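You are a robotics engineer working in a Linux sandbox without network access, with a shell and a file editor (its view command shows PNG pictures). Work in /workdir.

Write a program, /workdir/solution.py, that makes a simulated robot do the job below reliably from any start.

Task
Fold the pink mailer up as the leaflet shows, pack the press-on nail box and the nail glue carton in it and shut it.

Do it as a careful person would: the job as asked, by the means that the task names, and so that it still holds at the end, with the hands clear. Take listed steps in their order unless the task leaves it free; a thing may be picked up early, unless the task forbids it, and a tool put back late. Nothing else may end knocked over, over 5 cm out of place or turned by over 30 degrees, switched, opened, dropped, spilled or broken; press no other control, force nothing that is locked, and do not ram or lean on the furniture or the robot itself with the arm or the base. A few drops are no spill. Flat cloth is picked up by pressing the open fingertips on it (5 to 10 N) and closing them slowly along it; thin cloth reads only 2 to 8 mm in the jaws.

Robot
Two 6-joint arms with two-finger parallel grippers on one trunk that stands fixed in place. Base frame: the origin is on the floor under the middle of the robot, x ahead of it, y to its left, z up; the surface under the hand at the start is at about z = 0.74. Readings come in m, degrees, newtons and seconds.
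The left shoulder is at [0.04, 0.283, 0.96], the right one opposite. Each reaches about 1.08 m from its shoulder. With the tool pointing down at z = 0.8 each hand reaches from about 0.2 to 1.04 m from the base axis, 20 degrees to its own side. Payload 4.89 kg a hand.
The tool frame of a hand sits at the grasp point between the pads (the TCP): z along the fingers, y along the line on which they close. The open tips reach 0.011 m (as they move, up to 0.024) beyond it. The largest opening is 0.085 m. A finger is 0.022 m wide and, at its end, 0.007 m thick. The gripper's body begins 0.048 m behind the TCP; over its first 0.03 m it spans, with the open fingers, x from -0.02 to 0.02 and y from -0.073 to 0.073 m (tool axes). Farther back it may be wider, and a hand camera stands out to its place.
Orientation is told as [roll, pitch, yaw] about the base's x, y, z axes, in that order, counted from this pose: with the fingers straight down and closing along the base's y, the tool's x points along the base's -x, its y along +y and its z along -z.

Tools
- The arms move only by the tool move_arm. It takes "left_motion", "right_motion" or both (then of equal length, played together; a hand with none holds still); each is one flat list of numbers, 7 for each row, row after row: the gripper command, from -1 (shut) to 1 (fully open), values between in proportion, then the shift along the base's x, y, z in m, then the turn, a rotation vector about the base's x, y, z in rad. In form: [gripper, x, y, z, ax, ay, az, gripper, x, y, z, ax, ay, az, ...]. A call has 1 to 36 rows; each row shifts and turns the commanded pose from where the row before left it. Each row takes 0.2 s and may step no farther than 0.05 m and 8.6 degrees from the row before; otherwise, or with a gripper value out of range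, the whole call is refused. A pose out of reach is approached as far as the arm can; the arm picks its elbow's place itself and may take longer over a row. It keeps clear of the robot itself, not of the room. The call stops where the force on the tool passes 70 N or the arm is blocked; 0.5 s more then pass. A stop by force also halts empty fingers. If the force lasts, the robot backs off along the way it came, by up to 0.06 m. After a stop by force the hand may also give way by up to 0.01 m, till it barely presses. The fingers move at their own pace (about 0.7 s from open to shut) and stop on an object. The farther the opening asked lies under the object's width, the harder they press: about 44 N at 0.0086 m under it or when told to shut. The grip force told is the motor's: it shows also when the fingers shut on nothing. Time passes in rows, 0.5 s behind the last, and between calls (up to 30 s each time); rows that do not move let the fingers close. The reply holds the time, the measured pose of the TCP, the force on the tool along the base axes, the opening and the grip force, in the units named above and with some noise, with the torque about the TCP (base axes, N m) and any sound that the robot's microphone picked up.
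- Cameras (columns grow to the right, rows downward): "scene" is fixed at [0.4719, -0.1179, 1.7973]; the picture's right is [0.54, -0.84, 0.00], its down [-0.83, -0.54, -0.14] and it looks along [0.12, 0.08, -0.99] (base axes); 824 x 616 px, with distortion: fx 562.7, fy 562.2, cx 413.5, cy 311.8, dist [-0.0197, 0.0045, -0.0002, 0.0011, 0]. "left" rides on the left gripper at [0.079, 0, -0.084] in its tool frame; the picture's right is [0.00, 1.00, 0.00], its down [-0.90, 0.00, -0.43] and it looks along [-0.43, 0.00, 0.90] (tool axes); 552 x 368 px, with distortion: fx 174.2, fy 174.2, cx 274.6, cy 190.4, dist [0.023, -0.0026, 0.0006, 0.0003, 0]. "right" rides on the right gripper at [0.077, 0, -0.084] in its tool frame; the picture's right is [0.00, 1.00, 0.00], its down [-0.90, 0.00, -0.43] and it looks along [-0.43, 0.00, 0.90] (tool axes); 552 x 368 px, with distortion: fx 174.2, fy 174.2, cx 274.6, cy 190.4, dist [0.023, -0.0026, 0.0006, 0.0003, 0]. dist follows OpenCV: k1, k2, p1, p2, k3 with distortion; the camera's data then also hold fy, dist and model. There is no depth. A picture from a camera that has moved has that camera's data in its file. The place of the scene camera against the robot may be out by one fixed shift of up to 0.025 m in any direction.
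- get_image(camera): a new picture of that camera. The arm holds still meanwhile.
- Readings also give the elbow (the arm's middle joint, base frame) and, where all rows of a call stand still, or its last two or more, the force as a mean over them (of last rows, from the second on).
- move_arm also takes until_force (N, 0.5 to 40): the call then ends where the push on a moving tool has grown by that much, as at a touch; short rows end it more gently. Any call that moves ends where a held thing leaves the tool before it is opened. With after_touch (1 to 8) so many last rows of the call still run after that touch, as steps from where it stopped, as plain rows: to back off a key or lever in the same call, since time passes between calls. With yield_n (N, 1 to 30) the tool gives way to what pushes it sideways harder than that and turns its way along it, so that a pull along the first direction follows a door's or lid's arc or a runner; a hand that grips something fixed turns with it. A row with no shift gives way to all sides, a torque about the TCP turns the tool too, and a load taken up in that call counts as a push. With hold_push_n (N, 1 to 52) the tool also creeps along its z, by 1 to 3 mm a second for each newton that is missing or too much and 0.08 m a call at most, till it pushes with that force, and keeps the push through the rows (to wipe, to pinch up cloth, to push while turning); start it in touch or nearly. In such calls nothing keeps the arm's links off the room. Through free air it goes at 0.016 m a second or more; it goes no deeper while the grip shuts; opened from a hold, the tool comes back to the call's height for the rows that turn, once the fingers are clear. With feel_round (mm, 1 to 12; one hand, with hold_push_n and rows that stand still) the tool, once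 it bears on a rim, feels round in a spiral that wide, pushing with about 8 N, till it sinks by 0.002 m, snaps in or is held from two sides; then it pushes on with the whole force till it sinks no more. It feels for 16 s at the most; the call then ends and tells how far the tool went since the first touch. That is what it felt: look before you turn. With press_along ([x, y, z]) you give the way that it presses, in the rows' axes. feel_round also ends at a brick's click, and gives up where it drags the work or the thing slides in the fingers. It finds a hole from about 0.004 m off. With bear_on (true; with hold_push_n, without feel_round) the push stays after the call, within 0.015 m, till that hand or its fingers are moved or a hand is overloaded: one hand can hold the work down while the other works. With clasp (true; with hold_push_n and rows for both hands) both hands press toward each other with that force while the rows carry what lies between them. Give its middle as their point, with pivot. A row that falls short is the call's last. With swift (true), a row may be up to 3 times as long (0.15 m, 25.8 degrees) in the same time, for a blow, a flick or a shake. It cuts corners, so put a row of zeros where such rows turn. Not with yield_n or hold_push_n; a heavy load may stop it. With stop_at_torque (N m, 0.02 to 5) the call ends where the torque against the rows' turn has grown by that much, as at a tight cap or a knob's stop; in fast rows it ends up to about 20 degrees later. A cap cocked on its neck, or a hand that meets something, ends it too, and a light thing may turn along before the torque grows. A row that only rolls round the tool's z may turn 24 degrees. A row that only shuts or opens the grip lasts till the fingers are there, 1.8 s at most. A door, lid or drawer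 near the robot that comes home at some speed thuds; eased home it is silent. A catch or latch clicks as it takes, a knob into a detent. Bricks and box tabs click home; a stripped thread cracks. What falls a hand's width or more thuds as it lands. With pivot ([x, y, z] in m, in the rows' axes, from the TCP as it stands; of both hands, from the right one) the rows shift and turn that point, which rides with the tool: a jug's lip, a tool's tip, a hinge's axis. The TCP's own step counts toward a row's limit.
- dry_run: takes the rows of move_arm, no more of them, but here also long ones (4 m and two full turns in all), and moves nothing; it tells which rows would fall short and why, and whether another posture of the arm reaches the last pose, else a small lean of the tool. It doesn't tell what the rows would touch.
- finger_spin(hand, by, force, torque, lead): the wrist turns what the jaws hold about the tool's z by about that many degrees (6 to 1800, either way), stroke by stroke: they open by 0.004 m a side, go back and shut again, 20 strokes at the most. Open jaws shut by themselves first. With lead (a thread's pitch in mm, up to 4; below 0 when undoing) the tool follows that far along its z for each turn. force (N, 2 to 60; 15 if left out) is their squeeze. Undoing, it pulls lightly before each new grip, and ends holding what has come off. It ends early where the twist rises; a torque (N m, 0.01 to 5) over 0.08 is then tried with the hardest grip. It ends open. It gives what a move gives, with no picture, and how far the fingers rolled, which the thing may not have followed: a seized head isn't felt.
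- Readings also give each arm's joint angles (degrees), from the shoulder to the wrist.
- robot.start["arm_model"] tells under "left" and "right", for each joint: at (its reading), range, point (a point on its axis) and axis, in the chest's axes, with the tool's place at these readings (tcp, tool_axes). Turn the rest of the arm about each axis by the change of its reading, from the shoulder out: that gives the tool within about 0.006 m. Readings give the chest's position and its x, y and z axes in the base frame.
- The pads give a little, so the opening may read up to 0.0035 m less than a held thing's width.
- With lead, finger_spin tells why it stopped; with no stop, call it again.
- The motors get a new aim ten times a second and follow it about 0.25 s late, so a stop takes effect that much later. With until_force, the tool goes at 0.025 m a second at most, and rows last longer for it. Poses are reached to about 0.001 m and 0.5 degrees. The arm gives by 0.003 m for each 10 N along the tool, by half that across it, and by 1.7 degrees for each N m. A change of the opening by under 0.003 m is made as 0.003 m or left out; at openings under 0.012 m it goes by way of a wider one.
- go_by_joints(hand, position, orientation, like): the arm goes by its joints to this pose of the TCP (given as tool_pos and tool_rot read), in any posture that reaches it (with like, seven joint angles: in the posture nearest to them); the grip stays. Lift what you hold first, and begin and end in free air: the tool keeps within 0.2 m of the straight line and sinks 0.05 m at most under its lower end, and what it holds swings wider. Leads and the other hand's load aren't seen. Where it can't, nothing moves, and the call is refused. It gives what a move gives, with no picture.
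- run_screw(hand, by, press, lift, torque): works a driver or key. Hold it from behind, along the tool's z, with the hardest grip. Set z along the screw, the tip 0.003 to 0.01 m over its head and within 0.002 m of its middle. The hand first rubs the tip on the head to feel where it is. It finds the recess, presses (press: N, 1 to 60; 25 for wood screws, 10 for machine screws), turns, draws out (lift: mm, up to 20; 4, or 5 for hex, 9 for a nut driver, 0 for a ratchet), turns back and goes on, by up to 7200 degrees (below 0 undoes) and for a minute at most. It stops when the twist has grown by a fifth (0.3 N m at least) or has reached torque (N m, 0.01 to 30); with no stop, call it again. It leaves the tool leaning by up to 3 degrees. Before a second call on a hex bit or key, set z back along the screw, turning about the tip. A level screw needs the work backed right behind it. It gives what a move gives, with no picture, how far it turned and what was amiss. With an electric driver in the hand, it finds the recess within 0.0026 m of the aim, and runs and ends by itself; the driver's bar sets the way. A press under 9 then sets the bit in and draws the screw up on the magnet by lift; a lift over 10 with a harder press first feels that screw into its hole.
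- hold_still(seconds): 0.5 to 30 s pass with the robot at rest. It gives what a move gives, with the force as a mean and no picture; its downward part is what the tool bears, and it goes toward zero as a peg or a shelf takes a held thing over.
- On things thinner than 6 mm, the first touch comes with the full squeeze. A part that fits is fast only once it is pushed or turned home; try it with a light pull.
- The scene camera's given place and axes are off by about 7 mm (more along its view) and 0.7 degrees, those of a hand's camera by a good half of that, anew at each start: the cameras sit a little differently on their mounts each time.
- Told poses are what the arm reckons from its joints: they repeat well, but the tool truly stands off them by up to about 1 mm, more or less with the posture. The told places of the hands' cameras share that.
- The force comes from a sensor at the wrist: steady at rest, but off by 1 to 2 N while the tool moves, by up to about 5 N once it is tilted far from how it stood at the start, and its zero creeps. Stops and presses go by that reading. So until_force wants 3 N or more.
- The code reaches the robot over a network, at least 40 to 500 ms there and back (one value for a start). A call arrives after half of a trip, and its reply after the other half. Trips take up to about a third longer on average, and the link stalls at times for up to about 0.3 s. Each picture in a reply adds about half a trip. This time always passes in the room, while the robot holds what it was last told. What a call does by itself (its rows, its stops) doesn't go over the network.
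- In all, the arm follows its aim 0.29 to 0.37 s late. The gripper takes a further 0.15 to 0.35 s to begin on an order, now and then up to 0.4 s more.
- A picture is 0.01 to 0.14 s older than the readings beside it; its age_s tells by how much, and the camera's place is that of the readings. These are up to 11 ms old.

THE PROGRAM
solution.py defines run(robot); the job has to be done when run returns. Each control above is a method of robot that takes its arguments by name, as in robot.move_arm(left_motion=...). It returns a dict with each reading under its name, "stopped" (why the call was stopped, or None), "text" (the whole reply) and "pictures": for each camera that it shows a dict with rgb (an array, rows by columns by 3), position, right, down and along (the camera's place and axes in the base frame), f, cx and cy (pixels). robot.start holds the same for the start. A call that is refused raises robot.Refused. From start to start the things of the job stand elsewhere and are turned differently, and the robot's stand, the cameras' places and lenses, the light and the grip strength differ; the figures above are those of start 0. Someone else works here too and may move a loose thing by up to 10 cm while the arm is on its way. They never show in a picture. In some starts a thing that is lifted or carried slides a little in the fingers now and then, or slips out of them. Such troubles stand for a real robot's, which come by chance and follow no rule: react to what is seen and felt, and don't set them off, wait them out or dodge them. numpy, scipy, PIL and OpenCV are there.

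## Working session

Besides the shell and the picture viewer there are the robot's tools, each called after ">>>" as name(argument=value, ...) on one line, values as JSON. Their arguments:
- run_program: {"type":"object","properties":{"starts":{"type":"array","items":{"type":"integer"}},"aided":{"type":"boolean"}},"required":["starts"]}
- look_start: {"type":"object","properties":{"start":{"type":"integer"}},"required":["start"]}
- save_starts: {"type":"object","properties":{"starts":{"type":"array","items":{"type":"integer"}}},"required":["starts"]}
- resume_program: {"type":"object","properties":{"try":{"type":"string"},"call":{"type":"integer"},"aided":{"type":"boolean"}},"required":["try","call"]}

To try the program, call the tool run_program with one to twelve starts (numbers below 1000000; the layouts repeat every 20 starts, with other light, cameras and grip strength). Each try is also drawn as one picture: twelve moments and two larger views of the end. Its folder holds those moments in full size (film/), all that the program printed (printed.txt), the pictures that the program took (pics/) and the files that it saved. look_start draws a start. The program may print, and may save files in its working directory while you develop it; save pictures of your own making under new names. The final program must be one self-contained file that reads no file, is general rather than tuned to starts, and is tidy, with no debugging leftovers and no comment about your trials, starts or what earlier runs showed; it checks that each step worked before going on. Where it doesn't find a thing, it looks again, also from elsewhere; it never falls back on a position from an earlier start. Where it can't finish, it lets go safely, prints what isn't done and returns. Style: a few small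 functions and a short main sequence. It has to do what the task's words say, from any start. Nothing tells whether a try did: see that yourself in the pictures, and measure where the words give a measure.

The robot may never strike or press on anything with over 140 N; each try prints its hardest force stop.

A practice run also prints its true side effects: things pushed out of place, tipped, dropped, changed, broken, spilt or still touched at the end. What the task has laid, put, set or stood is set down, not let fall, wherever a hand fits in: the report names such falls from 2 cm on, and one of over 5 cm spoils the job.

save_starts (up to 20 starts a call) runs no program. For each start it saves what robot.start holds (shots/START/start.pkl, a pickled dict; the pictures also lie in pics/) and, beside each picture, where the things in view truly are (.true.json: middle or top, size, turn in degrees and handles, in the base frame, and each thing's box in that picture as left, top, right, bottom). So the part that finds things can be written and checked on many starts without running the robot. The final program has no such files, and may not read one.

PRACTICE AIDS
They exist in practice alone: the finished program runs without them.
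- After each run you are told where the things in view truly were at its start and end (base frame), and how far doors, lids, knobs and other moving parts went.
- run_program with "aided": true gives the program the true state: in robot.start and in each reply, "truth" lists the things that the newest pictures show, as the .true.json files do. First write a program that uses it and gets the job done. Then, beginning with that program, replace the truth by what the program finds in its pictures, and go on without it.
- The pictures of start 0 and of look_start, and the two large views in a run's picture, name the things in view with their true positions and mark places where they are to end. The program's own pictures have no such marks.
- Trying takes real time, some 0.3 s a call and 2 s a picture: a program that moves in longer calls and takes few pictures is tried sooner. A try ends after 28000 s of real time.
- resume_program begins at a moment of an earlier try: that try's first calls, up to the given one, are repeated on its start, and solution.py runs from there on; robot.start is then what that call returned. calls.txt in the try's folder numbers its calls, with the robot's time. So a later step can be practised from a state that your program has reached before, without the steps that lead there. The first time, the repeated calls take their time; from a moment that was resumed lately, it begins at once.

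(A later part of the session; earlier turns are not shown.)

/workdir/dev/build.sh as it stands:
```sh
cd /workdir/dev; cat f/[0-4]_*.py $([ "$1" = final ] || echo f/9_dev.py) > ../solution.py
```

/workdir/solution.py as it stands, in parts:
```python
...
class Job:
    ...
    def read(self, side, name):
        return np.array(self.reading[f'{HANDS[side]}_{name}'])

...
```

```bash
cd /workdir; cat dev/f/3_steps.py
```

```text
# ---------------------------------------------------------------- front and back wall

def on_floor(u, w, **lean):
    return beside((u, w, 1.5), (0, 0, 1), **lean)


def pin(job, side, p, force=32):
    """Comes down at this pose and presses with about this force."""
    job.go({side: [raised(p, 12, 15)]+[raised(p, 3)]*3})
    free, depth = job.force(side)[2], 0
    for _ in range(4):
        missing = force-(job.force(side)[2]-free)
        if missing < 4:
            break
        depth += 0.3*missing
        job.go({side: [raised(p, -depth)]*2}, step=3)


def unpin(p):
    return [raised(p, 3), raised(p, 15), raised(p, 25, 15)]


def lift_front(job, side, angles, lower):
    """Feels for the table, then lifts the front wall by friction on its edge; tells how far the edge came along."""
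    def edge(angle, depth):
        r = 58.5-depth
        return pose(-54-r*cos(angle)-1.5*sin(angle), 24, max(0, r*sin(angle)-lower), x=-11)
    def push():
        return (free-job.force(side))[0]
    start = edge(0, -9)
    job.go({side: [raised(start, 4)]*4})
    free, depth = job.force(side), 0
    job.go({side: [raised(start, z) for z in (2, 0, -1.5, -2.5, -2.5, -2.5, -2.5)]})
    job.level[side] += 0.38*(job.force(side)-free)[2]-2.7
    job.go({side: [start]})
    while push() < 13 and depth < 18:
        depth += np.clip((15-push())/2, 2, 5)
        job.go({side: [edge(0, depth)]*3}, step=6)
    for angle in angles:
        job.go({side: [edge(angle, depth)]*3})
        if push() < 3:
            break
    job.go({side: [edge(angle/2, depth), edge(angle/2-3, depth/2), edge(angle/2-3, -10)]})
    return angle


def raise_front(job):
    """Pins the floor, lifts the front wall till a fingertip fits under it, and bends it up."""
    def behind(angle, r=57):
        lean = min(25, angle/4)
        under = 12*np.array([sin(lean), -cos(lean)] if angle < 90-lean else [cos(angle), -sin(angle)])
        u, z = under+[-54-r*cos(angle)-1.5*sin(angle), 1.5+r*sin(angle)-1.5*cos(angle)]
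        return pose(u, 24, max(z, 2), back=-lean, x=-11)
    side, hold = -1 if job.state['yaw'] > 0 else 1, on_floor(3, -24, back=30, gap=85)
    job.go({side: [pose(-130, 90, 120), pose(-130, 50, 50)], -side: [pose(20, 60, 150, back=15, gap=85), raised(hold, 40, 30)]})
    pin(job, -side, hold, 40)
    if job.state['front'] < 5:
        lift_front(job, side, (2, 4, 7, 11, 14, 17, 20, 22), 0)
    if job.state['front'] < 13:
        any(lift_front(job, side, (7, 10, 14, 18, 22, 27, 32, 38, 42), 4) > 40 for _ in range(2))
    job.go({side: [pose(-123, 24, 3, x=-11)]+[behind(t) for t in (12, 18, 25, 33, 42, 52, 63, 75, 88, 100, 106, 106)]})
    job.go({side: [behind(80), behind(55, 60), behind(35, 75), pose(-130, 80, 110)], -side: [job.held(-side)]*2+unpin(hold)[:2]})
    job.go({-side: [raised(hold, 80, 30), pose(10, 90, 170, gap=85)]})
    return {'front': 49}


def on_front(angle, r=25, gap=0, roll=0, pivot=190, lift=0):
    """Pose in which the jaws hold the front wall at this angle; roll tips the mailer about this hand's side."""
    p, R, gap = pose(-54-r*cos(angle), 14, 1.5+r*sin(angle), back=angle-90, spin=-90, gap=gap)
    tip, pivot = turn('x', -roll), np.array([0, pivot, 0])
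    return pivot+tip @ (p-pivot)+[0, -300*(1-cos(roll)), lift], tip @ R, gap


def check_front(job, side):
    if not 1.2 < job.opening(side) < 7:
        raise Setback('the front wall is not in the jaws')


def take_front(job, side, angle):
    job.go({side: [on_front(angle, r, 46) for r in (115, 68, 25, 25)]+gripping(on_front(angle), 28, 10, 0, 0, 0, 0, 0)})
    check_front(job, side)


def leave_front(job, side, angle):
    job.go({side: [on_front(angle)]+[on_front(angle, gap=30)]*4+[on_front(angle, 100, 30)]})


def carry(job, side, x, yaw):
    """Takes the mailer by its front wall and slides it to this distance, between the two goods."""
    angle = np.clip(job.state['front'], 58, 89)
    take_front(job, side, angle)
    job.go({side: [on_front(angle, lift=2)]})
    job.state.update(x=x, y=job.home[1], yaw=yaw)
    job.go({side: [on_front(angle, lift=2), on_front(angle)]}, step=20)
    check_front(job, side)
    return angle


def centre(job):
    side = 1 if job.state['y'] < 0 else -1
    angle = carry(job, side, job.home[0], 0)
    leave_front(job, side, angle-6*(angle < 82))
    return {}


def raise_back(job):
    """Tips the blank so that a finger gets under the lid's far end, pins the floor and swings lid and back wall up."""
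    def hook(angle, r=196, w=76, depth=22, out=58, back=0, swing=0):
        point, normal = (54+r*cos(angle), w, 1.5+r*sin(angle)), (sin(angle), 0, -cos(angle))
        return raised(beside(point, normal, out=out, back=back, spin=90, swing=swing), 0, -depth)
    def push(angle, r):
        return hook(angle, r, 48, 0, 10, 14)
    def low(away, z=12):
        return pose(247+away/4, 54+away, z, out=58, spin=90, swing=15)
    side, hold = 1 if job.state['y'] > 0 else -1, on_floor(-22, 14, back=-40, gap=85)
    job.go({side: [pose(60, 220, 190, out=20, gap=40)]})
    carry(job, -side, np.clip(400, job.first_x-30, job.first_x-10), 25*side)
    job.go({-side: [on_front(58, roll=7, lift=4), on_front(58, roll=14, lift=8)],
            side: [pose(170, 220, 120, out=30, spin=45), low(60, 60)]})
    check_front(job, -side)
    job.go({side: [low(40), low(0), low(0)]}, step=25)
    job.go({-side: [on_front(51+roll/2, roll=roll, lift=2) for roll in (10, 6, 3, 0)]})
    leave_front(job, -side, 51)
    look(job, {'tilt': 4.5, 'back': 2, 'front': 49}, [-side])
    job.go({-side: [pose(-75, 14, 105, back=-32, gap=85), raised(hold, 12, 60)]})
    pin(job, -side, hold)
    way = [hook(t, swing=max(0, 25-t)) for t in (12, 16, 21, 27, 34, 42)]
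    way += [hook(50, 198, 76, 22, 54, 0), hook(58, 201, 76, 22, 47, 2), hook(67, 206, 75, 21, 38, 5),
            hook(76, 212, 69, 19, 28, 8), hook(85, 215, 58, 18, 18, 11), hook(94, 216, 50, 16, 10, 14)]
    job.go({side: way+[push(t, 201) for t in (104, 112, 120, 127, 134, 134, 134)]})
    job.go({side: [push(t, 203) for t in (122, 108, 96, 85, 75, 65)]+[push(55, 215), pose(160, 170, 240, spin=45)]})
    job.go({-side: unpin(hold)+[raised(hold, 12, 70)], side: [pose(40, 190, 230, out=20)]})
    return {'back': 60, 'lid': 1}


def bend_front(job):
    """Bends the front wall far over, so that it stays steep."""
    def at(angle, r=45):
        return beside((-54-r*cos(angle), 25, 1.5+r*sin(angle)), (-sin(angle), 0, -cos(angle)), back=-36)
    side, hold = 1 if job.state['y'] < 0 else -1, on_floor(28, 25, back=5, gap=85)
    job.go({side: [pose(-140, 170, 130, back=-20)],
            -side: [pose(-20, 30, 130, back=-15, gap=85), pose(-10, 20, 80, back=-10, gap=85), raised(hold, 40)]})
    pin(job, -side, hold)
    job.go({side: [pose(-135, 25, 40, back=-36)]+[at(t) for t in (35, 47, 60, 75, 90, 105, 120, 130, 133, 133, 133)]})
    job.go({side: [at(110, 47), at(80, 50), at(50, 55), pose(-125, 100, 70, back=-20), pose(-100, 170, 150, out=15)]}, step=30)
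    job.go({-side: unpin(hold)+[pose(-10, 20, 100, gap=85)]})
    return {'front': 67}


# ---------------------------------------------------------------- ears and side walls

def fold_ear(job, side, end, wall, last=166):
    """Pushes the front (end -1) or the back ear in, far enough for it to spring back to about square."""
    def at(angle, clear=0):
        point, normal = hinge+35*(sin(angle)*inward+[0, cos(angle), 0]), -cos(angle)*inward+[0, sin(angle), 0]
        return beside(point, normal, clear, out=45, back=lean*min(angle/90, 1))
    inward, hinge = np.array([-end*sin(wall), 0, cos(wall)]), np.array([end*(54+13*cos(wall)), 90, 1.5+13*sin(wall)])
    lean = -wall/4.5 if end > 0 else (wall-80)*1.6
    first = max(0, job.state['front ear' if end < 0 else 'back ear', side]-25)
    u = end*(84+22*cos(wall)) if first < 20 else at(first, 8)[0][0]
    way = [pose(u, 175, 60, out=45), pose(u, 127, 15, out=45)]+[at(t) for t in (*np.arange(first, last, 20), last, last, 140, 115)]
    job.go({side: way+[at(90, 8), pose(0, 160, 70, out=45)]}, step=30)


def fold_ears(job, side):
    job.go({side: [pose(-70, 190, 140, out=35)]})
    take_front(job, -side, max(70, job.state['front']))
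    job.go({-side: [on_front(80)]})
    fold_ear(job, side, -1, 80)
    fold_ear(job, side, 1, job.state['back'])
    leave_front(job, -side, 70)
    job.go({side: [pose(-30, 190, 150, out=35)]})
    return {('front ear', side): 81, ('back ear', side): 79, 'back': min(job.state['back'], 53)}


def inner_wall(outer, fold, along):
    """Point on the inner wall's face and the face's normal, as (w, z); fold is its angle against the outer wall."""
    def way(angle):
        return np.array([cos(angle), sin(angle)])
    normal = way(outer+fold-90)
    return [93.2, 1.5]+59.2*way(outer)+6.7*way(outer+fold/2)+along*way(outer+fold)+1.5*normal, normal


def under_side(outer, fold=0, clear=0):
    """Pose in which the shut fingers push the side flap."""
    point, normal = inner_wall(outer, fold, min(44, 38+fold/5))
    return beside((-4, *point), (0, *normal), clear-1.5+max(0, 40-outer-fold)/3, out=np.interp(fold, (30, 100), (50, 20)))


def round_side(fold, height=22, extra=1):
    """Pose in which the jaws stand round the outer and the inner wall."""
    inside, outside = inner_wall(90, fold, 50-fold/15)[0], np.array([94.7, height])
    (w, z), (dw, dz) = (inside+outside)/2, outside-inside
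    return pose(0, w, z, out=np.degrees(np.arctan2(-dz, dw)), gap=np.hypot(dw, dz)+extra)


def astride(outer):
    """Pose in which the lower of the open fingers bears on the outer wall near its top."""
    return pose(0, 95.2+48*cos(outer), 48*sin(outer), out=40, gap=85, y=42.5)


def on_ears(wall, dz):
    """Pose in which the two fingers press on the two ears and so bring front and back wall to this angle."""
    u, z = 54+45.3*cos(wall)-41*sin(wall), 3+45.3*sin(wall)+41*cos(wall)
    return pose(0, 94, z+dz, spin=-90, gap=min(85, 2*u-7+(90-wall)/8))


def get_under_side(job, side, wall, pivot):
    """Tips the mailer by its front wall, so that the other hand can get under the side flap."""
    job.go({-side: [on_front(wall, roll=3400/(pivot+210), pivot=pivot, lift=12)], side: [pose(-4, 250, 60, out=50)]})
    check_front(job, -side)
    job.go({side: [pose(-4, w, 10, out=50) for w in (236, 200, 200)]}, step=25)
    job.go({-side: [on_front(wall, roll=5, pivot=pivot, lift=5), on_front(wall, lift=1), on_front(wall)]})
    if job.force(-side)[2] > 9:  # the wall has slid in the jaws: grip it anew
        job.go({-side: gripping(on_front(wall), 14, 14, 14, 14, 0, 0, 0, 0, 0)})
    check_front(job, -side)


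def curl_side(job, side, fold):
    """Bends the inner wall over the upright outer one, then takes both between the open fingers."""
    def lead(outer, fold, clear=0):
        point, normal = inner_wall(outer, fold, 44)
        return pose(0, *point+clear*normal, out=46, gap=74, y=-37)
    job.go({side: [under_side(90, f) for f in (*np.linspace(fold, 112, 9), 112)]}, step=20)
    job.go({side: [under_side(*p) for p in ((85, 90), (70, 70), (55, 58), (42, 45, 15))]+[lead(42, 45, 35)]*4}, step=25)
    job.go({side: [lead(*p) for p in ((46, 55), (55, 61), (65, 68), (75, 76), (83, 83))]+[round_side(90, extra=2)]*2}, step=15)


def lock_side(job, side, fold):
    """Squeezes the inner wall upright and drags it down, with an ever firmer grip, till its tabs click."""
    def at(out=0, gap=0, z=22):
        return gripping(pose(0, 94.7-wide/2, z, out=out, gap=wide), gap)
    job.clicked = False
    job.go({side: [round_side(f) for f in (*np.linspace(fold, 150, 9), 150)]+[pose(0, 84.5, 22, gap=21)]*2})
    for out, gap in [(0, 0)]+[(13, 0), (0, 0), (-8, 0), (0, 13)]*5:
        wide = job.opening(side)
        if wide < 11.5 or job.clicked:
            break
        job.go({side: at(out, gap)*4})
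    wide = 9.6
    for gap, z in ((6, 22), (4, 32), (2, 32), (0, 32)):
        if job.clicked or not 8 < job.opening(side) < 14:
            break
        job.go({side: at(gap=gap, z=z)*6})
        job.go({side: at(gap=gap, z=z-17-(6-gap)*2)*3}, step=4)
        if not job.clicked:
            job.go({side: at(z=14, gap=gap)+at(z=14, gap=13)*4+at(z=32, gap=13)})
    if job.clicked:
        job.go({side: at(gap=30, z=16)*4+at(gap=30, z=100)})
    else:
        way = at(gap=22)*3+[round_side(f, extra=4) for f in (150, 125, 100)]+[astride(t) for t in (90, 65, 40)]
        job.go({side: way+[raised(astride(40), 0, 70)]}, step=20)


def locked(job, side):
    """A side wall stays upright only if its tabs are in their slots."""
    return job.state['outer', side] > 80


def roll_side(job, side):
    """Raises a side flap, rolls it over the ears and locks it, while the other hand keeps front and back wall upright."""
    outer, fold = job.state['outer', side], max(0, job.state['top', side]+job.state['inner', side])
    first, flat, curled = not locked(job, -side), outer < 25, outer >= 25 and fold > 75
    job.go({side: [pose(-20, 240, 150, out=40)]})
    if flat or not first:
        take_front(job, -side, np.clip(job.state['front'], 70, 89))
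    if flat and not first:
        for end in (-1, 1):
            fold_ear(job, side, end, 89, 174)
    if flat:
        get_under_side(job, side, *((80, 190) if first else (89, 95)))
        outer, fold = 18, 0
    elif not curled:
        job.go({side: [under_side(outer, fold, 30), under_side(outer, fold, 6)]}, step=20)
    if flat and first:
        job.go({side: [under_side(t) for t in (18, 26, 36, 48, 60, 72, 84, 90, 90, 70, 50, 33)]})
        leave_front(job, -side, 70)
        outer = 36
        look(job, {('outer', side): outer}, [-side])
    if first:
        job.go({-side: [on_ears(57, 70), on_ears(57, 8)]+[on_ears(t, -2) for t in range(57, 82, 3)]})
    if not curled:
        job.go({side: [under_side(t, fold) for t in np.linspace(outer, 90, 7)]}, step=20)
    if first:
        job.go({-side: [on_ears(t, dz) for t, dz in ((84, -2), (87, -2), (90, -2), (90, -5), (90, -7), (90, -7))]})
    if curled:
        way = [raised(astride(40), 0, 70)]+[astride(t) for t in (40, 40, 50, 62, 75, 90, 90)]
        job.go({side: way+[round_side(fold, 48, 8)]*3+[round_side(fold+12, 48)]*2}, step=15)
    else:
        curl_side(job, side, fold)
    lock_side(job, side, fold+18 if curled else 90)
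    if first:
        job.go({-side: [raised(on_ears(90, 0), z) for z in (3, 15, 60)]})
    else:
        leave_front(job, -side, 89)
    if not job.clicked:
        return {('outer', side): 52, ('top', side): 38, ('inner', side): 70}
    return {('outer', side): 90, ('top', side): 82, ('inner', side): 98, ('front ear', side): 90, ('back ear', side): 90,
            'front': 89, 'back': 89}


# ---------------------------------------------------------------- packing

def lid_angle(job):
    """How far the lid has come down from upright."""
    return job.state['lid']+job.state['back']-90


def on_lid(lid, r, w, front=0):
    """Point r from the lid's hinge and this far before its middle plane."""
    return np.array([55-r*sin(lid)-front*cos(lid), w, 60.5+r*cos(lid)-front*sin(lid)])


def lean_lid(job):
    """Bends the lid back, to make room for a hand in the tray."""
    def at(lid, clear=0):
        return beside(on_lid(lid, 88, 55), (-cos(lid), 0, -sin(lid)), clear, out=8)
    take_front(job, 1, 89)
    way = [pose(-15, 90, 170, out=8), at(0, 22)]+[at(t) for t in (-10, -20, -30, -40, -40, -20)]
    job.go({-1: way+[at(-5, 10), pose(-15, 110, 180, out=8)]}, step=25)
    leave_front(job, 1, 89)
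    return {'lid': -11}


def on_mailer(job, side, place):
    """A good's x, y and yaw as this hand's u, w and spin."""
    origin, axes = job.frame(side)
    return np.array([*(place[:2]-origin[:2]) @ axes[:2, :2], (side*(place[2]-job.state['yaw'])+90) % 180-90])


def seek_good(job, side):
    """Where this side's good lies outside the mailer; looks from above its last place, then round about."""
    u, w, _ = on_mailer(job, side, job.goods[side])
    for u, w in ((u+10, max(w, 190)), (-60, 170), (60, 330), (-110, 60)):
        job.go({side: [pose(u, w, 240, gap=85)]})
        place = spot_good([job.picture(side)], job.state, side, job.frame(side)[0][:2], 520)
        if place is not None and np.any(abs(on_mailer(job, side, place)[:2]) > (55, 95)):
            job.goods[side] = place
            return on_mailer(job, side, place)
    return None


def fetch(job, side):
    """Takes the good by its long sides, once a close look shows it still between the fingers."""
    def at(z, gap):
        return gripping(pose(u, w, z, spin=spin, gap=width), gap)
    width = GOODS[side].width
    for _ in range(3):
        u, w, spin = aim = on_mailer(job, side, job.goods[side])
        job.go({side: at(100, 80)+at(42, 80)})
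        place = spot_good([job.picture(side)], job.state, side, job.goods[side][:2], 130)
        if place is None:
            break
        job.goods[side] = place
        u, w, spin = on_mailer(job, side, place)
        spin = aim[2]+(spin-aim[2]+90) % 180-90
        if np.linalg.norm([u, w, spin]-aim) < 20:
            job.go({side: at(32, 80)+at(9, 80)*2+at(9, width-4)*6})
            check_good(job, side)
            job.go({side: at(30, width-4)+at(110, width-4)})
            return
    raise Setback(f'the {GOODS[side].name} is not where it was')


def check_good(job, side):
    if not -2.5 < job.opening(side)-GOODS[side].width < 3:
        raise Setback(f'the {GOODS[side].name} is not in the jaws')


def put_in(job, side):
    """Brings the good over the tray, allows for how it now sits in the fingers, and sets it down."""
    def at(z, wider=-4, nearer=0):
        return gripping(pose(u-nearer, w, 12+good.drop+z, spin=good.spin, out=good.out, gap=good.width), good.width+wider)
    good = GOODS[side]
    u, w = good.to
    check_good(job, side)
    job.go({side: [pose(-15, 190, 115, spin=good.spin, gap=good.width-4)]})
    check_good(job, side)
    job.go({side: at(85, nearer=8)+at(62)})
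    check_good(job, side)
    place = spot_good([job.picture(side)], job.state, side, job.measured(side)[0][:2], 30, 82+good.drop)
    if place is not None:
        u, w = good.to-np.clip(on_mailer(job, side, place)[:2]-good.to, -15, 15)*abs(np.array([cos(good.spin), sin(good.spin)]))
    job.go({side: at(58)+at(20)+at(0)*2}, step=8)
    job.go({side: at(0, 7)*4+at(30, 7)+at(110, 7, 15)}, step=25)


def pack(job, side):
    found = seek_good(job, side)
    if found is not None:
        u, w, _ = found
        lacking = (200 if u > -10 else 150 if u > -120 else 0)-abs(w)
        if lacking > 0:  # no room for the hand beside the mailer
            job.home[1] = job.state['y']-side*np.sign(w)*(lacking+15)
            return centre(job)
        fetch(job, side)
        put_in(job, side)
    job.go({side: [pose(-15, GOODS[side].to[1], 150, gap=85)]})
    place = spot_good([job.picture(side)], job.state, side, job.frame(side)[0][:2], 70, 20, True)
    job.packed[side] = place is not None and np.all(abs(on_mailer(job, side, place)[:2]) < (35, 70))
    return {}


# ---------------------------------------------------------------- shutting

def fold_wing(job, side):
    """Holds the lid with one hand and bends its wing right over with the other."""
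    def grip(gap, r=91):
        return pose(*on_lid(lid, r, -25), back=-lid, spin=-90, gap=gap)
    def at(angle, s=36, clear=0):
        point, normal = on_lid(lid, 60, 82+s*cos(angle), s*sin(angle)), [cos(angle)*cos(lid), sin(angle), cos(angle)*sin(lid)]
        return beside(point, normal, clear, out=62, back=-lid, swing=np.interp(angle, (0, 120), (6, -16)))
    lid, ready = lid_angle(job), pose(40, 215, 150, out=50)
    job.go({-side: [pose(20, 90, 260, spin=-70, gap=50), grip(50, 185)], side: [pose(-10, 200, 200, out=35), ready]})
    job.go({-side: [grip(50, 120)]+[grip(gap) for gap in (40, 20, 0, 0, 0, 0, 0)], side: [ready]*2+[raised(at(0, clear=12), 0, 40)]})
    job.go({side: [at(0, clear=12)]+[at(t) for t in range(0, 180, 15)]+[at(177, 38, -3)]*3}, step=25)
    job.go({side: [at(160), at(135), at(110), at(90, clear=10), pose(0, 190, 160, out=40)]}, step=30)
    job.go({-side: [grip(30)]*4+[grip(30, 185), pose(20, 90, 260, spin=-70, gap=30)]})
    return {('wing', side): 92}


def open_lid(job, side):
    """Lifts a half-shut lid by its tuck flap, until it stays about upright."""
    def under(lid, w=56, clear=0):
        point, normal = on_lid(lid, 104.6+24*cos(tuck), w, 24*sin(tuck)), (-cos(lid+tuck), 0, -sin(lid+tuck))
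        return beside(point, normal, clear, out=62)
    lid, tuck = lid_angle(job), job.state['tuck']
    job.go({side: [pose(-40, 190, 170, out=45), under(lid, 130, 12), under(lid, 56, 12)]})
    job.go({side: [under(t) for t in (*np.linspace(lid, -25, 10), -25, -10)]+[under(0, 56, 10), under(0, 130, 10)]}, step=20)


def fold_tuck(job, side):
    """Pinches the tuck flap and bends it as far as its crease goes."""
    def at(lid, tuck, gap=0):
        return pose(*on_lid(lid, 104.6+16*cos(tuck), 20, 16*sin(tuck)), out=28, back=-lid-tuck, spin=-90, gap=gap)
    lid, tuck = lid_angle(job), job.state['tuck']
    way = [pose(20, 130, 260, out=25, spin=-70, gap=60), raised(at(lid, tuck, 60), 0, 70)]
    job.go({side: way+[at(lid, tuck, gap) for gap in (60, 40, 20, 0, 0, 0, 0, 0)]})
    job.go({side: [at(min(lid, 70-t), t) for t in (*np.linspace(tuck, 110, 14), 110)]})
    job.go({side: [at(-40+60*k, 110-61*k) for k in (*np.linspace(0, 1, 13), 1)]})
    job.go({side: [at(10, 54)]+[at(3, 57, gap) for gap in (0, 26, 26, 26, 26)]+[raised(at(3, 57, 26), 0, 60)]})


def close_lid(job, side):
    """With one finger on the lid and one on the tuck flap, guides the flap in behind the front wall; presses the lid home."""
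    def corner(lid, tuck):
        rear = on_lid(lid, 80, -40, -1.5)
        front = on_lid(lid, 104.6+31*cos(tuck)+1.5*sin(tuck), -40, 31*sin(tuck)-1.5*cos(tuck))
        du, _, dz = rear-front
        return pose(*(rear+front)/2, back=-np.degrees(np.arctan2(dz, du)), spin=-90, gap=np.hypot(du, dz))
    def top(lid, gap, lean=0, r=80):
        return pose(*on_lid(lid, r, -40, -1.5), back=lean, spin=-90, gap=gap, y=gap/2)
    start = top(min(lid_angle(job), 24)-5, 52, 30)
    job.go({side: [pose(-10, 20, 255, spin=-90, back=15, gap=52), raised(start, 0, 45)]})
    bends = (24, 60), (24, 63), (30, 71), (36, 80), (42, 89), (48, 98), (53, 106), (57, 110), (61, 110)
    job.go({side: [start]+[corner(*bend) for bend in bends]}, step=12)
    job.go({side: [corner(65, 109), corner(69, 106), corner(69, 106), top(71, 48, -8)]+[top(t, 48) for t in (74, 82, 88, 88)]}, step=12)
    job.go({side: [top(88, gap, r=82) for gap in (58, 68, 78, 85, 85, 85)]+[top(t, 85, r=82) for t in (90, 92, 94, 96, 96)]}, step=12)
    job.go({side: [top(88, 85), raised(top(88, 85), 70), pose(-40, 90, 190, gap=85, spin=-60)]})


def shut(job):
    side = -1 if job.state['y'] < 0 else 1
    hold, away = beside((-1, 88.7, 61.2), (0, 0, 1), out=78, spin=90, gap=85), pose(-10, 200, 170, out=35, spin=45, gap=85)
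    job.go({-side: [away, raised(hold, 25, 40)]})
    pin(job, -side, hold, 25)
    if lid_angle(job)+job.state['tuck'] > 68:
        open_lid(job, side)
        look(job, {'lid': -8, 'tuck': 35}, [side])
    fold_tuck(job, side)
    look(job, {'lid': 3, 'tuck': 57}, [side])
    close_lid(job, side)
    job.go({-side: unpin(hold)+[raised(hold, 25, 40), away]})
    return {'lid': 91, 'tuck': 88}
```

```bash
cd /workdir; sh dev/build.sh; python3 -c "import ast;ast.parse(open('solution.py').read())"; tail -3 solution.py
```

```text
_Job = Job
def Job(robot):
    D.job = _Job(Proxy(robot)); return D.job
```

>>> run_program(starts=[1,2,3,4,6,8,10,11,12,13,14,15], aided=true)

```text
start 1: the program ran to its end; ended at 605 s after 276 calls; force stops 0; side effects: none; picture: runs/032_start1/film.png
truly, at the start (base frame, m): pink mailer middle [0.506, -0.013, 0.741], turned -122.0 degrees; press-on nail box middle [0.533, 0.261, 0.748], turned -61.0 degrees; pink mailer inside top [0.509, -0.015, 0.743], turned -122.0 degrees; nail glue carton middle [0.573, -0.377, 0.748], turned 63.0 degrees; pink mailer right lid wing middle [0.593, -0.188, 0.741], turned to 0.0 degrees (shut 90.0, open 0.0); pink mailer tuck flap middle [0.713, -0.141, 0.741], turned to -0.0 degrees (shut 90.0, open 0.0); leaflet middle [0.917, -0.165, 0.873], turned -100.0 degrees; pink mailer left inner wall middle [0.604, 0.147, 0.741], turned to 0.0 degrees (shut 90.0, open 0.0); pink mailer left front ear middle [0.495, 0.127, 0.741], turned to -0.0 degrees (shut 90.0, open 0.0); pink mailer left wall top middle [0.587, 0.12, 0.741], turned to 0.0 degrees (shut 90.0, open 0.0); pink mailer lid middle [0.647, -0.1, 0.741], turned to -0.0 degrees (shut 90.0, open 0.0);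 pink mailer left outer wall middle [0.57, 0.092, 0.741], turned to -0.0 degrees (shut 90.0, open 0.0); pink mailer right back ear middle [0.516, -0.153, 0.741], turned to 0.0 degrees (shut 90.0, open 0.0); pink mailer left back ear middle [0.635, 0.041, 0.741], turned to 0.0 degrees (shut 90.0, open 0.0); pink mailer back wall middle [0.577, -0.057, 0.741], turned to -0.0 degrees (shut 90.0, open 0.0); pink mailer front wall middle [0.435, 0.031, 0.741], turned to 0.0 degrees (shut 90.0, open 0.0)
truly, at the end (base frame, m): pink mailer right wall top middle [0.498, -0.153, 0.801], turned to 81.2 degrees (shut 90.0, open 0.0); pink mailer left wall top middle [0.519, 0.026, 0.801], turned to 80.1 degrees (shut 90.0, open 0.0); pink mailer right lid wing middle [0.5, -0.145, 0.777], turned to 91.5 degrees (shut 90.0, open 0.0); pink mailer right inner wall middle [0.499, -0.149, 0.773], turned to 98.0 degrees (shut 90.0, open 0.0); pink mailer right outer wall middle [0.498, -0.156, 0.771], turned to 89.6 degrees (shut 90.0, open 0.0); pink mailer left lid wing middle [0.519, 0.017, 0.777], turned to 91.3 degrees (shut 90.0, open 0.0); pink mailer left inner wall middle [0.519, 0.022, 0.773], turned to 99.1 degrees (shut 90.0, open 0.0); pink mailer left outer wall middle [0.519, 0.029, 0.771], turned to 89.6 degrees (shut 90.0, open 0.0); pink mailer lid middle [0.509, -0.064, 0.798], turned to 91.2 degrees (shut 90.0, open 0.0); pink mailer front wall middle [0.455, -0.057, 0.771], turned to 89.2 degrees (shut 90.0, open 0.0); pink mailer tuck flap middle [0.458, -0.058, 0.77], turned to 88.3 degrees (shut 90.0, open 0.0); pink mailer back wall middle [0.562, -0.07, 0.771], turned to 91.2 degrees (shut 90.0, open 0.0)
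truly, parts that move: pink mailer right lid wing turns from 90 (shut) to 0 (open) degrees: 0 at the start, 0 to 172 on the way, 91.5 at the end; pink mailer tuck flap turns from 90 (shut) to 0 (open) degrees: -0 at the start, -0.5 to 121.5 on the way, 88.3 at the end; pink mailer left inner wall turns from 90 (shut) to 0 (open) degrees: 0 at the start, 0 to 108.4 on the way, 99.1 at the end; pink mailer left front ear turns from 90 (shut) to 0 (open) degrees: -0 at the start, -0 to 90 on the way, 89.5 at the end; pink mailer left wall top turns from 90 (shut) to 0 (open) degrees: 0 at the start, 0 to 99.1 on the way, 80.1 at the end; pink mailer lid turns from 90 (shut) to 0 (open) degrees: -0 at the start, -34.5 to 91.3 on the way, 91.2 at the end; pink mailer left outer wall turns from 90 (shut) to 0 (open) degrees: -0 at the start, -0 to 90.4 on the way, 89.6 at the end; pink mailer right back ear turns from 90 (shut) to 0 (open) degrees: 0 at the start, 0 to 89.8 on the way, 89.5 at the end

start 2: the program ran to its end; ended at 677 s after 326 calls; force stops 0; side effects: none; picture: runs/032_start2/film.png
truly, at the start (base frame, m): pink mailer middle [0.451, -0.05, 0.741], turned -92.0 degrees; press-on nail box middle [0.53, 0.334, 0.748], turned 118.0 degrees; pink mailer inside top [0.455, -0.05, 0.743], turned -92.0 degrees; nail glue carton middle [0.519, -0.338, 0.748], turned 156.0 degrees; pink mailer left lid wing middle [0.621, 0.048, 0.741], turned to 0.0 degrees (shut 90.0, open 0.0); pink mailer left back ear middle [0.537, 0.061, 0.741], turned to 0.0 degrees (shut 90.0, open 0.0); pink mailer left inner wall middle [0.458, 0.138, 0.741], turned to 0.0 degrees (shut 90.0, open 0.0); pink mailer left wall top middle [0.457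, 0.106, 0.741], turned to 0.0 degrees (shut 90.0, open 0.0); pink mailer left outer wall middle [0.455, 0.073, 0.741], turned to -0.0 degrees (shut 90.0, open 0.0); pink mailer lid middle [0.617, -0.056, 0.741], turned to -0.0 degrees (shut 90.0, open 0.0); pink mailer tuck flap middle [0.695, -0.058, 0.741], turned to -0.0 degrees (shut 90.0, open 0.0); leaflet middle [0.868, -0.035, 0.873], turned -97.0 degrees; pink mailer back wall middle [0.535, -0.053, 0.741], turned to -0.0 degrees (shut 90.0, open 0.0); pink mailer right lid wing middle [0.614, -0.159, 0.741], turned to 0.0 degrees (shut 90.0, open 0.0); pink mailer left front ear middle [0.373, 0.066, 0.741], turned to -0.0 degrees (shut 90.0, open 0.0); pink mailer right back ear middle [0.53, -0.166, 0.741], turned to 0.0 degrees (shut 90.0, open 0.0)
truly, at the end (base frame, m): pink mailer middle [0.492, -0.001, 0.741], turned -91.0 degrees; pink mailer left wall top middle [0.493, 0.089, 0.8], turned to 92.6 degrees (shut 90.0, open 0.0); pink mailer right wall top middle [0.491, -0.091, 0.801], turned to 81.2 degrees (shut 90.0, open 0.0); pink mailer left lid wing middle [0.494, 0.08, 0.777], turned to 91.2 degrees (shut 90.0, open 0.0); pink mailer right lid wing middle [0.492, -0.083, 0.777], turned to 91.5 degrees (shut 90.0, open 0.0); pink mailer left outer wall middle [0.493, 0.092, 0.771], turned to 89.5 degrees (shut 90.0, open 0.0); pink mailer right inner wall middle [0.491, -0.088, 0.773], turned to 98.0 degrees (shut 90.0, open 0.0); pink mailer left inner wall middle [0.493, 0.085, 0.771], turned to 86.7 degrees (shut 90.0, open 0.0); pink mailer right outer wall middle [0.491, -0.095, 0.771], turned to 89.6 degrees (shut 90.0, open 0.0); pink mailer lid middle [0.492, -0.001, 0.798],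 turned to 91.4 degrees (shut 90.0, open 0.0); pink mailer front wall middle [0.438, -0.001, 0.771], turned to 89.2 degrees (shut 90.0, open 0.0); pink mailer tuck flap middle [0.441, -0.001, 0.77], turned to 88.2 degrees (shut 90.0, open 0.0); pink mailer back wall middle [0.545, -0.002, 0.771], turned to 91.1 degrees (shut 90.0, open 0.0); leaflet middle [0.868, -0.035, 0.873], turned -97.0 degrees
truly, parts that move: pink mailer left lid wing turns from 90 (shut) to 0 (open) degrees: 0 at the start, 0 to 172 on the way, 91.2 at the end; pink mailer left back ear turns from 90 (shut) to 0 (open) degrees: 0 at the start, 0 to 89.9 on the way, 89.5 at the end; pink mailer left inner wall turns from 90 (shut) to 0 (open) degrees: 0 at the start, 0 to 107.4 on the way, 86.7 at the end; pink mailer left wall top turns from 90 (shut) to 0 (open) degrees: 0 at the start, 0 to 98.9 on the way, 92.6 at the end; pink mailer left outer wall turns from 90 (shut) to 0 (open) degrees: -0 at the start, -0 to 90.4 on the way, 89.5 at the end; pink mailer lid turns from 90 (shut) to 0 (open) degrees: -0 at the start, -33.5 to 91.4 on the way, 91.4 at the end; pink mailer tuck flap turns from 90 (shut) to 0 (open) degrees: -0 at the start, -1.4 to 107.7 on the way, 88.2 at the end; pink mailer back wall turns from 90 (shut) to 0 (open) degrees: -0 at the start, -0 to 124.4 on the way, 91.1 at the end

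start 3: the program ran to its end; ended at 630 s after 308 calls; force stops 0; side effects: none; picture: runs/032_start3/film.png
truly, at the start (base frame, m): pink mailer middle [0.555, -0.053, 0.741], turned -91.0 degrees; press-on nail box middle [0.632, 0.286, 0.748], turned -138.0 degrees; pink mailer inside top [0.559, -0.053, 0.743], turned -91.0 degrees; nail glue carton middle [0.606, -0.356, 0.748], turned 172.0 degrees; pink mailer right inner wall middle [0.551, -0.241, 0.741], turned to 0.0 degrees (shut 90.0, open 0.0); pink mailer right wall top middle [0.552, -0.208, 0.741], turned to 0.0 degrees (shut 90.0, open 0.0); pink mailer right outer wall middle [0.553, -0.176, 0.741], turned to -0.0 degrees (shut 90.0, open 0.0); pink mailer right back ear middle [0.635, -0.168, 0.741], turned to 0.0 degrees (shut 90.0, open 0.0); pink mailer left inner wall middle [0.559, 0.136, 0.741], turned to 0.0 degrees (shut 90.0, open 0.0); pink mailer right front ear middle [0.471, -0.165, 0.741], turned to -0.0 degrees (shut 90.0, open 0.0); pink mailer right lid wing middle [0.719, -0.159, 0.741], turned to 0.0 degrees (shut 90.0, open 0.0); pink mailer left wall top middle [0.558, 0.103, 0.741], turned to 0.0 degrees (shut 90.0, open 0.0); pink mailer left back ear middle [0.64, 0.059, 0.741], turned to 0.0 degrees (shut 90.0, open 0.0); pink mailer left outer wall middle [0.558, 0.07, 0.741], turned to -0.0 degrees (shut 90.0, open 0.0); pink mailer left lid wing middle [0.723, 0.048, 0.741], turned to 0.0 degrees (shut 90.0, open 0.0); leaflet middle [0.94, 0.103, 0.873], turned -80.0 degrees
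truly, at the end (base frame, m): pink mailer right wall top middle [0.504, -0.111, 0.801], turned to 80.7 degrees (shut 90.0, open 0.0); pink mailer left wall top middle [0.51, 0.069, 0.8], turned to 92.0 degrees (shut 90.0, open 0.0); pink mailer left lid wing middle [0.511, 0.06, 0.777], turned to 91.2 degrees (shut 90.0, open 0.0); pink mailer right lid wing middle [0.505, -0.103, 0.777], turned to 91.1 degrees (shut 90.0, open 0.0); pink mailer left outer wall middle [0.51, 0.072, 0.771], turned to 89.5 degrees (shut 90.0, open 0.0); pink mailer right inner wall middle [0.504, -0.107, 0.773], turned to 98.5 degrees (shut 90.0, open 0.0); pink mailer left inner wall middle [0.51, 0.065, 0.771], turned to 87.3 degrees (shut 90.0, open 0.0); pink mailer right outer wall middle [0.504, -0.115, 0.771], turned to 89.6 degrees (shut 90.0, open 0.0); pink mailer lid middle [0.508, -0.021, 0.798], turned to 91.3 degrees (shut 90.0, open 0.0); pink mailer front wall middle [0.453, -0.019, 0.771], turned to 89.2 degrees (shut 90.0, open 0.0); pink mailer tuck flap middle [0.456, -0.019, 0.77], turned to 88.2 degrees (shut 90.0, open 0.0); pink mailer back wall middle [0.561, -0.023, 0.771], turned to 91.2 degrees (shut 90.0, open 0.0)
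truly, parts that move: pink mailer right inner wall turns from 90 (shut) to 0 (open) degrees: 0 at the start, 0 to 105.7 on the way, 98.5 at the end; pink mailer right wall top turns from 90 (shut) to 0 (open) degrees: 0 at the start, 0 to 98.8 on the way, 80.7 at the end; pink mailer right outer wall turns from 90 (shut) to 0 (open) degrees: -0 at the start, -0 to 90.4 on the way, 89.6 at the end; pink mailer right back ear turns from 90 (shut) to 0 (open) degrees: 0 at the start, 0 to 90 on the way, 89.5 at the end; pink mailer left inner wall turns from 90 (shut) to 0 (open) degrees: 0 at the start, 0 to 109.8 on the way, 87.3 at the end; pink mailer right front ear turns from 90 (shut) to 0 (open) degrees: -0 at the start, -0 to 90 on the way, 89.5 at the end; pink mailer right lid wing turns from 90 (shut) to 0 (open) degrees: 0 at the start, 0 to 172 on the way, 91.1 at the end; pink mailer left wall top turns from 90 (shut) to 0 (open) degrees: 0 at the start, 0 to 99 on the way, 92 at the end

start 4: the program ran to its end; ended at 637 s after 272 calls; force stops 0; side effects: none; picture: runs/032_start4/film.png
truly, at the start (base frame, m): pink mailer middle [0.514, -0.122, 0.741], turned -41.0 degrees; press-on nail box middle [0.584, 0.261, 0.748], turned -110.0 degrees; pink mailer inside top [0.517, -0.119, 0.743], turned -41.0 degrees; nail glue carton middle [0.556, -0.378, 0.748], turned -64.0 degrees; pink mailer right front ear middle [0.547, -0.259, 0.741], turned to -0.0 degrees (shut 90.0, open 0.0); pink mailer right inner wall middle [0.657, -0.245, 0.741], turned to 0.0 degrees (shut 90.0, open 0.0); pink mailer right wall top middle [0.632, -0.224, 0.741], turned to 0.0 degrees (shut 90.0, open 0.0); pink mailer left lid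 wing middle [0.545, 0.071, 0.741], turned to 0.0 degrees (shut 90.0, open 0.0); pink mailer right outer wall middle [0.607, -0.203, 0.741], turned to -0.0 degrees (shut 90.0, open 0.0); pink mailer left back ear middle [0.482, 0.014, 0.741], turned to 0.0 degrees (shut 90.0, open 0.0); pink mailer lid middle [0.623, 0.003, 0.741], turned to -0.0 degrees (shut 90.0, open 0.0); pink mailer tuck flap middle [0.674, 0.062, 0.741], turned to -0.0 degrees (shut 90.0, open 0.0); pink mailer front wall middle [0.46, -0.185, 0.741], turned to 0.0 degrees (shut 90.0, open 0.0); pink mailer back wall middle [0.569, -0.059, 0.741], turned to -0.0 degrees (shut 90.0, open 0.0); pink mailer right back ear middle [0.654, -0.134, 0.741], turned to 0.0 degrees (shut 90.0, open 0.0); pink mailer left outer wall middle [0.421, -0.042, 0.741], turned to -0.0 degrees (shut 90.0, open 0.0)
truly, at the end (base frame, m): pink mailer middle [0.491, -0.042, 0.741], turned -91.0 degrees; press-on nail box middle [0.584, 0.261, 0.748], turned -110.0 degrees; pink mailer inside top [0.495, -0.042, 0.743], turned -91.0 degrees; nail glue carton middle [0.556, -0.378, 0.748], turned -64.0 degrees; pink mailer right inner wall middle [0.489, -0.145, 0.803], turned to 72.7 degrees (shut 90.0, open 0.0); pink mailer tuck flap middle [0.645, -0.045, 0.903], turned to 1.1 degrees (shut 90.0, open 0.0); pink mailer right lid wing middle [0.602, -0.148, 0.837], turned to 0.0 degrees (shut 90.0, open 0.0); pink mailer left lid wing middle [0.607, 0.059, 0.837], turned to -1.1 degrees (shut 90.0, open 0.0); pink mailer right wall top middle [0.489, -0.172, 0.791], turned to 39.1 degrees (shut 90.0, open 0.0); pink mailer left front ear middle [0.45, 0.053, 0.777], turned to 81.6 degrees (shut 90.0, open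 0.0); pink mailer right front ear middle [0.446, -0.133, 0.777], turned to 83.6 degrees (shut 90.0, open 0.0); pink mailer lid middle [0.604, -0.044, 0.836], turned to -1.0 degrees (shut 90.0, open 0.0); pink mailer left back ear middle [0.542, 0.05, 0.778], turned to 82.0 degrees (shut 90.0, open 0.0); pink mailer right back ear middle [0.538, -0.137, 0.778], turned to 79.2 degrees (shut 90.0, open 0.0); pink mailer right outer wall middle [0.489, -0.154, 0.765], turned to 50.8 degrees (shut 90.0, open 0.0); pink mailer front wall middle [0.426, -0.04, 0.768], turned to 66.9 degrees (shut 90.0, open 0.0)
truly, parts that move: pink mailer right front ear turns from 90 (shut) to 0 (open) degrees: -0 at the start, -0 to 90 on the way, 83.6 at the end; pink mailer right inner wall turns from 90 (shut) to 0 (open) degrees: 0 at the start, 0 to 121.5 on the way, 72.7 at the end; pink mailer right wall top turns from 90 (shut) to 0 (open) degrees: 0 at the start, 0 to 70.4 on the way, 39.1 at the end; pink mailer left lid wing turns from 90 (shut) to 0 (open) degrees: 0 at the start, -1.2 to 2.1 on the way, -1.1 at the end; pink mailer right outer wall turns from 90 (shut) to 0 (open) degrees: -0 at the start, -0 to 90.5 on the way, 50.8 at the end; pink mailer left back ear turns from 90 (shut) to 0 (open) degrees: 0 at the start, 0 to 91 on the way, 82 at the end; pink mailer lid turns from 90 (shut) to 0 (open) degrees: -0 at the start, -8.7 to 8.1 on the way, -1 at the end; pink mailer tuck flap turns from 90 (shut) to 0 (open) degrees: -0 at the start, -0 to 11.5 on the way, 1.1 at the end

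start 6: the program ran to its end; ended at 496 s after 235 calls; force stops 0; side effects: none; picture: runs/032_start6/film.png
truly, at the start (base frame, m): pink mailer middle [0.426, -0.022, 0.741], turned -86.0 degrees; press-on nail box middle [0.494, 0.344, 0.748], turned -94.0 degrees; pink mailer inside top [0.43, -0.022, 0.743], turned -86.0 degrees; nail glue carton middle [0.451, -0.345, 0.748], turned 81.0 degrees; pink mailer right inner wall middle [0.441, -0.21, 0.741], turned to 0.0 degrees (shut 90.0, open 0.0); pink mailer right wall top middle [0.438, -0.177, 0.741], turned to 0.0 degrees (shut 90.0, open 0.0); pink mailer right back ear middle [0.517, -0.129, 0.741], turned to 0.0 degrees (shut 90.0, open 0.0); pink mailer right lid wing middle [0.6, -0.113, 0.741], turned to 0.0 degrees (shut 90.0, open 0.0); pink mailer right outer wall middle [0.436, -0.145, 0.741], turned to -0.0 degrees (shut 90.0, open 0.0); pink mailer left lid wing middle [0.584, 0.094, 0.741], turned to 0.0 degrees (shut 90.0, open 0.0); pink mailer right front ear middle [0.353, -0.142, 0.741], turned to -0.0 degrees (shut 90.0, open 0.0); pink mailer left back ear middle [0.5, 0.098, 0.741], turned to 0.0 degrees (shut 90.0, open 0.0); pink mailer left inner wall middle [0.412, 0.166, 0.741], turned to 0.0 degrees (shut 90.0, open 0.0); pink mailer back wall middle [0.51, -0.016, 0.741], turned to -0.0 degrees (shut 90.0, open 0.0); pink mailer left wall top middle [0.415, 0.133, 0.741], turned to 0.0 degrees (shut 90.0, open 0.0); pink mailer lid middle [0.591, -0.009, 0.741], turned to -0.0 degrees (shut 90.0, open 0.0)
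truly, at the end (base frame, m): pink mailer left wall top middle [0.5, 0.093, 0.801], turned to 80.8 degrees (shut 90.0, open 0.0); pink mailer right wall top middle [0.499, -0.087, 0.801], turned to 81.1 degrees (shut 90.0, open 0.0); pink mailer left lid wing middle [0.501, 0.085, 0.777], turned to 91.0 degrees (shut 90.0, open 0.0); pink mailer right lid wing middle [0.5, -0.078, 0.777], turned to 91.0 degrees (shut 90.0, open 0.0); pink mailer left front ear middle [0.469, 0.093, 0.77], turned to 89.5 degrees (shut 90.0, open 0.0); pink mailer left inner wall middle [0.5, 0.09, 0.773], turned to 98.4 degrees (shut 90.0, open 0.0); pink mailer left outer wall middle [0.5, 0.097, 0.771], turned to 89.6 degrees (shut 90.0, open 0.0); pink mailer right inner wall middle [0.499, -0.083, 0.773], turned to 98.1 degrees (shut 90.0, open 0.0); pink mailer right outer wall middle [0.499, -0.09, 0.771], turned to 89.6 degrees (shut 90.0, open 0.0); pink mailer lid middle [0.5, 0.003, 0.798], turned to 91.3 degrees (shut 90.0, open 0.0); pink mailer front wall middle [0.445, 0.003, 0.771], turned to 89.2 degrees (shut 90.0, open 0.0); pink mailer tuck flap middle [0.448, 0.003, 0.77], turned to 88.2 degrees (shut 90.0, open 0.0); pink mailer back wall middle [0.553, 0.003, 0.771], turned to 91.2 degrees (shut 90.0, open 0.0); leaflet middle [0.816, 0.028, 0.873], turned -79.0 degrees
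truly, parts that move: pink mailer right inner wall turns from 90 (shut) to 0 (open) degrees: 0 at the start, 0 to 109.4 on the way, 98.1 at the end; pink mailer right wall top turns from 90 (shut) to 0 (open) degrees: 0 at the start, 0 to 99.1 on the way, 81.1 at the end; pink mailer right back ear turns from 90 (shut) to 0 (open) degrees: 0 at the start, 0 to 93.7 on the way, 90 at the end; pink mailer right lid wing turns from 90 (shut) to 0 (open) degrees: 0 at the start, -1.3 to 172 on the way, 91 at the end; pink mailer right outer wall turns from 90 (shut) to 0 (open) degrees: -0 at the start, -0 to 90.5 on the way, 89.6 at the end; pink mailer left lid wing turns from 90 (shut) to 0 (open) degrees: 0 at the start, 0 to 172 on the way, 91 at the end; pink mailer right front ear turns from 90 (shut) to 0 (open) degrees: -0 at the start, -0 to 93.9 on the way, 89.5 at the end; pink mailer left back ear turns from 90 (shut) to 0 (open) degrees: 0 at the start, 0 to 93.9 on the way, 89.5 at the end

start 8: the program ran to its end; ended at 607 s after 272 calls; force stops 0; side effects: none; picture: runs/032_start8/film.png
truly, at the start (base frame, m): pink mailer middle [0.513, 0.084, 0.741], turned -103.0 degrees; press-on nail box middle [0.588, 0.399, 0.748], turned -31.0 degrees; pink mailer inside top [0.517, 0.083, 0.743], turned -103.0 degrees; nail glue carton middle [0.536, -0.312, 0.748], turned 171.0 degrees; pink mailer right back ear middle [0.567, -0.045, 0.741], turned to 0.0 degrees (shut 90.0, open 0.0); pink mailer right inner wall middle [0.47, -0.099, 0.741], turned to 0.0 degrees (shut 90.0, open 0.0); pink mailer right wall top middle [0.477, -0.068, 0.741], turned to 0.0 degrees (shut 90.0, open 0.0); pink mailer right outer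 wall middle [0.485, -0.036, 0.741], turned to -0.0 degrees (shut 90.0, open 0.0); pink mailer right lid wing middle [0.651, -0.055, 0.741], turned to 0.0 degrees (shut 90.0, open 0.0); pink mailer right front ear middle [0.407, -0.008, 0.741], turned to -0.0 degrees (shut 90.0, open 0.0); pink mailer back wall middle [0.594, 0.065, 0.741], turned to -0.0 degrees (shut 90.0, open 0.0); pink mailer lid middle [0.674, 0.046, 0.741], turned to -0.0 degrees (shut 90.0, open 0.0); pink mailer left inner wall middle [0.556, 0.267, 0.741], turned to 0.0 degrees (shut 90.0, open 0.0); pink mailer left wall top middle [0.549, 0.236, 0.741], turned to 0.0 degrees (shut 90.0, open 0.0); pink mailer front wall middle [0.432, 0.103, 0.741], turned to 0.0 degrees (shut 90.0, open 0.0); pink mailer tuck flap middle [0.75, 0.028, 0.741], turned to -0.0 degrees (shut 90.0, open 0.0)
truly, at the end (base frame, m): pink mailer left wall top middle [0.479, 0.14, 0.801], turned to 78.5 degrees (shut 90.0, open 0.0); pink mailer right wall top middle [0.485, -0.04, 0.801], turned to 84.7 degrees (shut 90.0, open 0.0); pink mailer left lid wing middle [0.48, 0.132, 0.777], turned to 91.2 degrees (shut 90.0, open 0.0); pink mailer right lid wing middle [0.485, -0.031, 0.777], turned to 91.5 degrees (shut 90.0, open 0.0); pink mailer left inner wall middle [0.479, 0.137, 0.773], turned to 100.7 degrees (shut 90.0, open 0.0); pink mailer left outer wall middle [0.479, 0.144, 0.771], turned to 89.6 degrees (shut 90.0, open 0.0); pink mailer right inner wall middle [0.485, -0.036, 0.772], turned to 94.6 degrees (shut 90.0, open 0.0); pink mailer right outer wall middle [0.485, -0.043, 0.771], turned to 89.5 degrees (shut 90.0, open 0.0); pink mailer lid middle [0.482, 0.05, 0.798], turned to 91.2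 degrees (shut 90.0, open 0.0); pink mailer front wall middle [0.427, 0.049, 0.771], turned to 88.1 degrees (shut 90.0, open 0.0); pink mailer tuck flap middle [0.43, 0.049, 0.77], turned to 88.3 degrees (shut 90.0, open 0.0); pink mailer back wall middle [0.535, 0.052, 0.771], turned to 91.3 degrees (shut 90.0, open 0.0)
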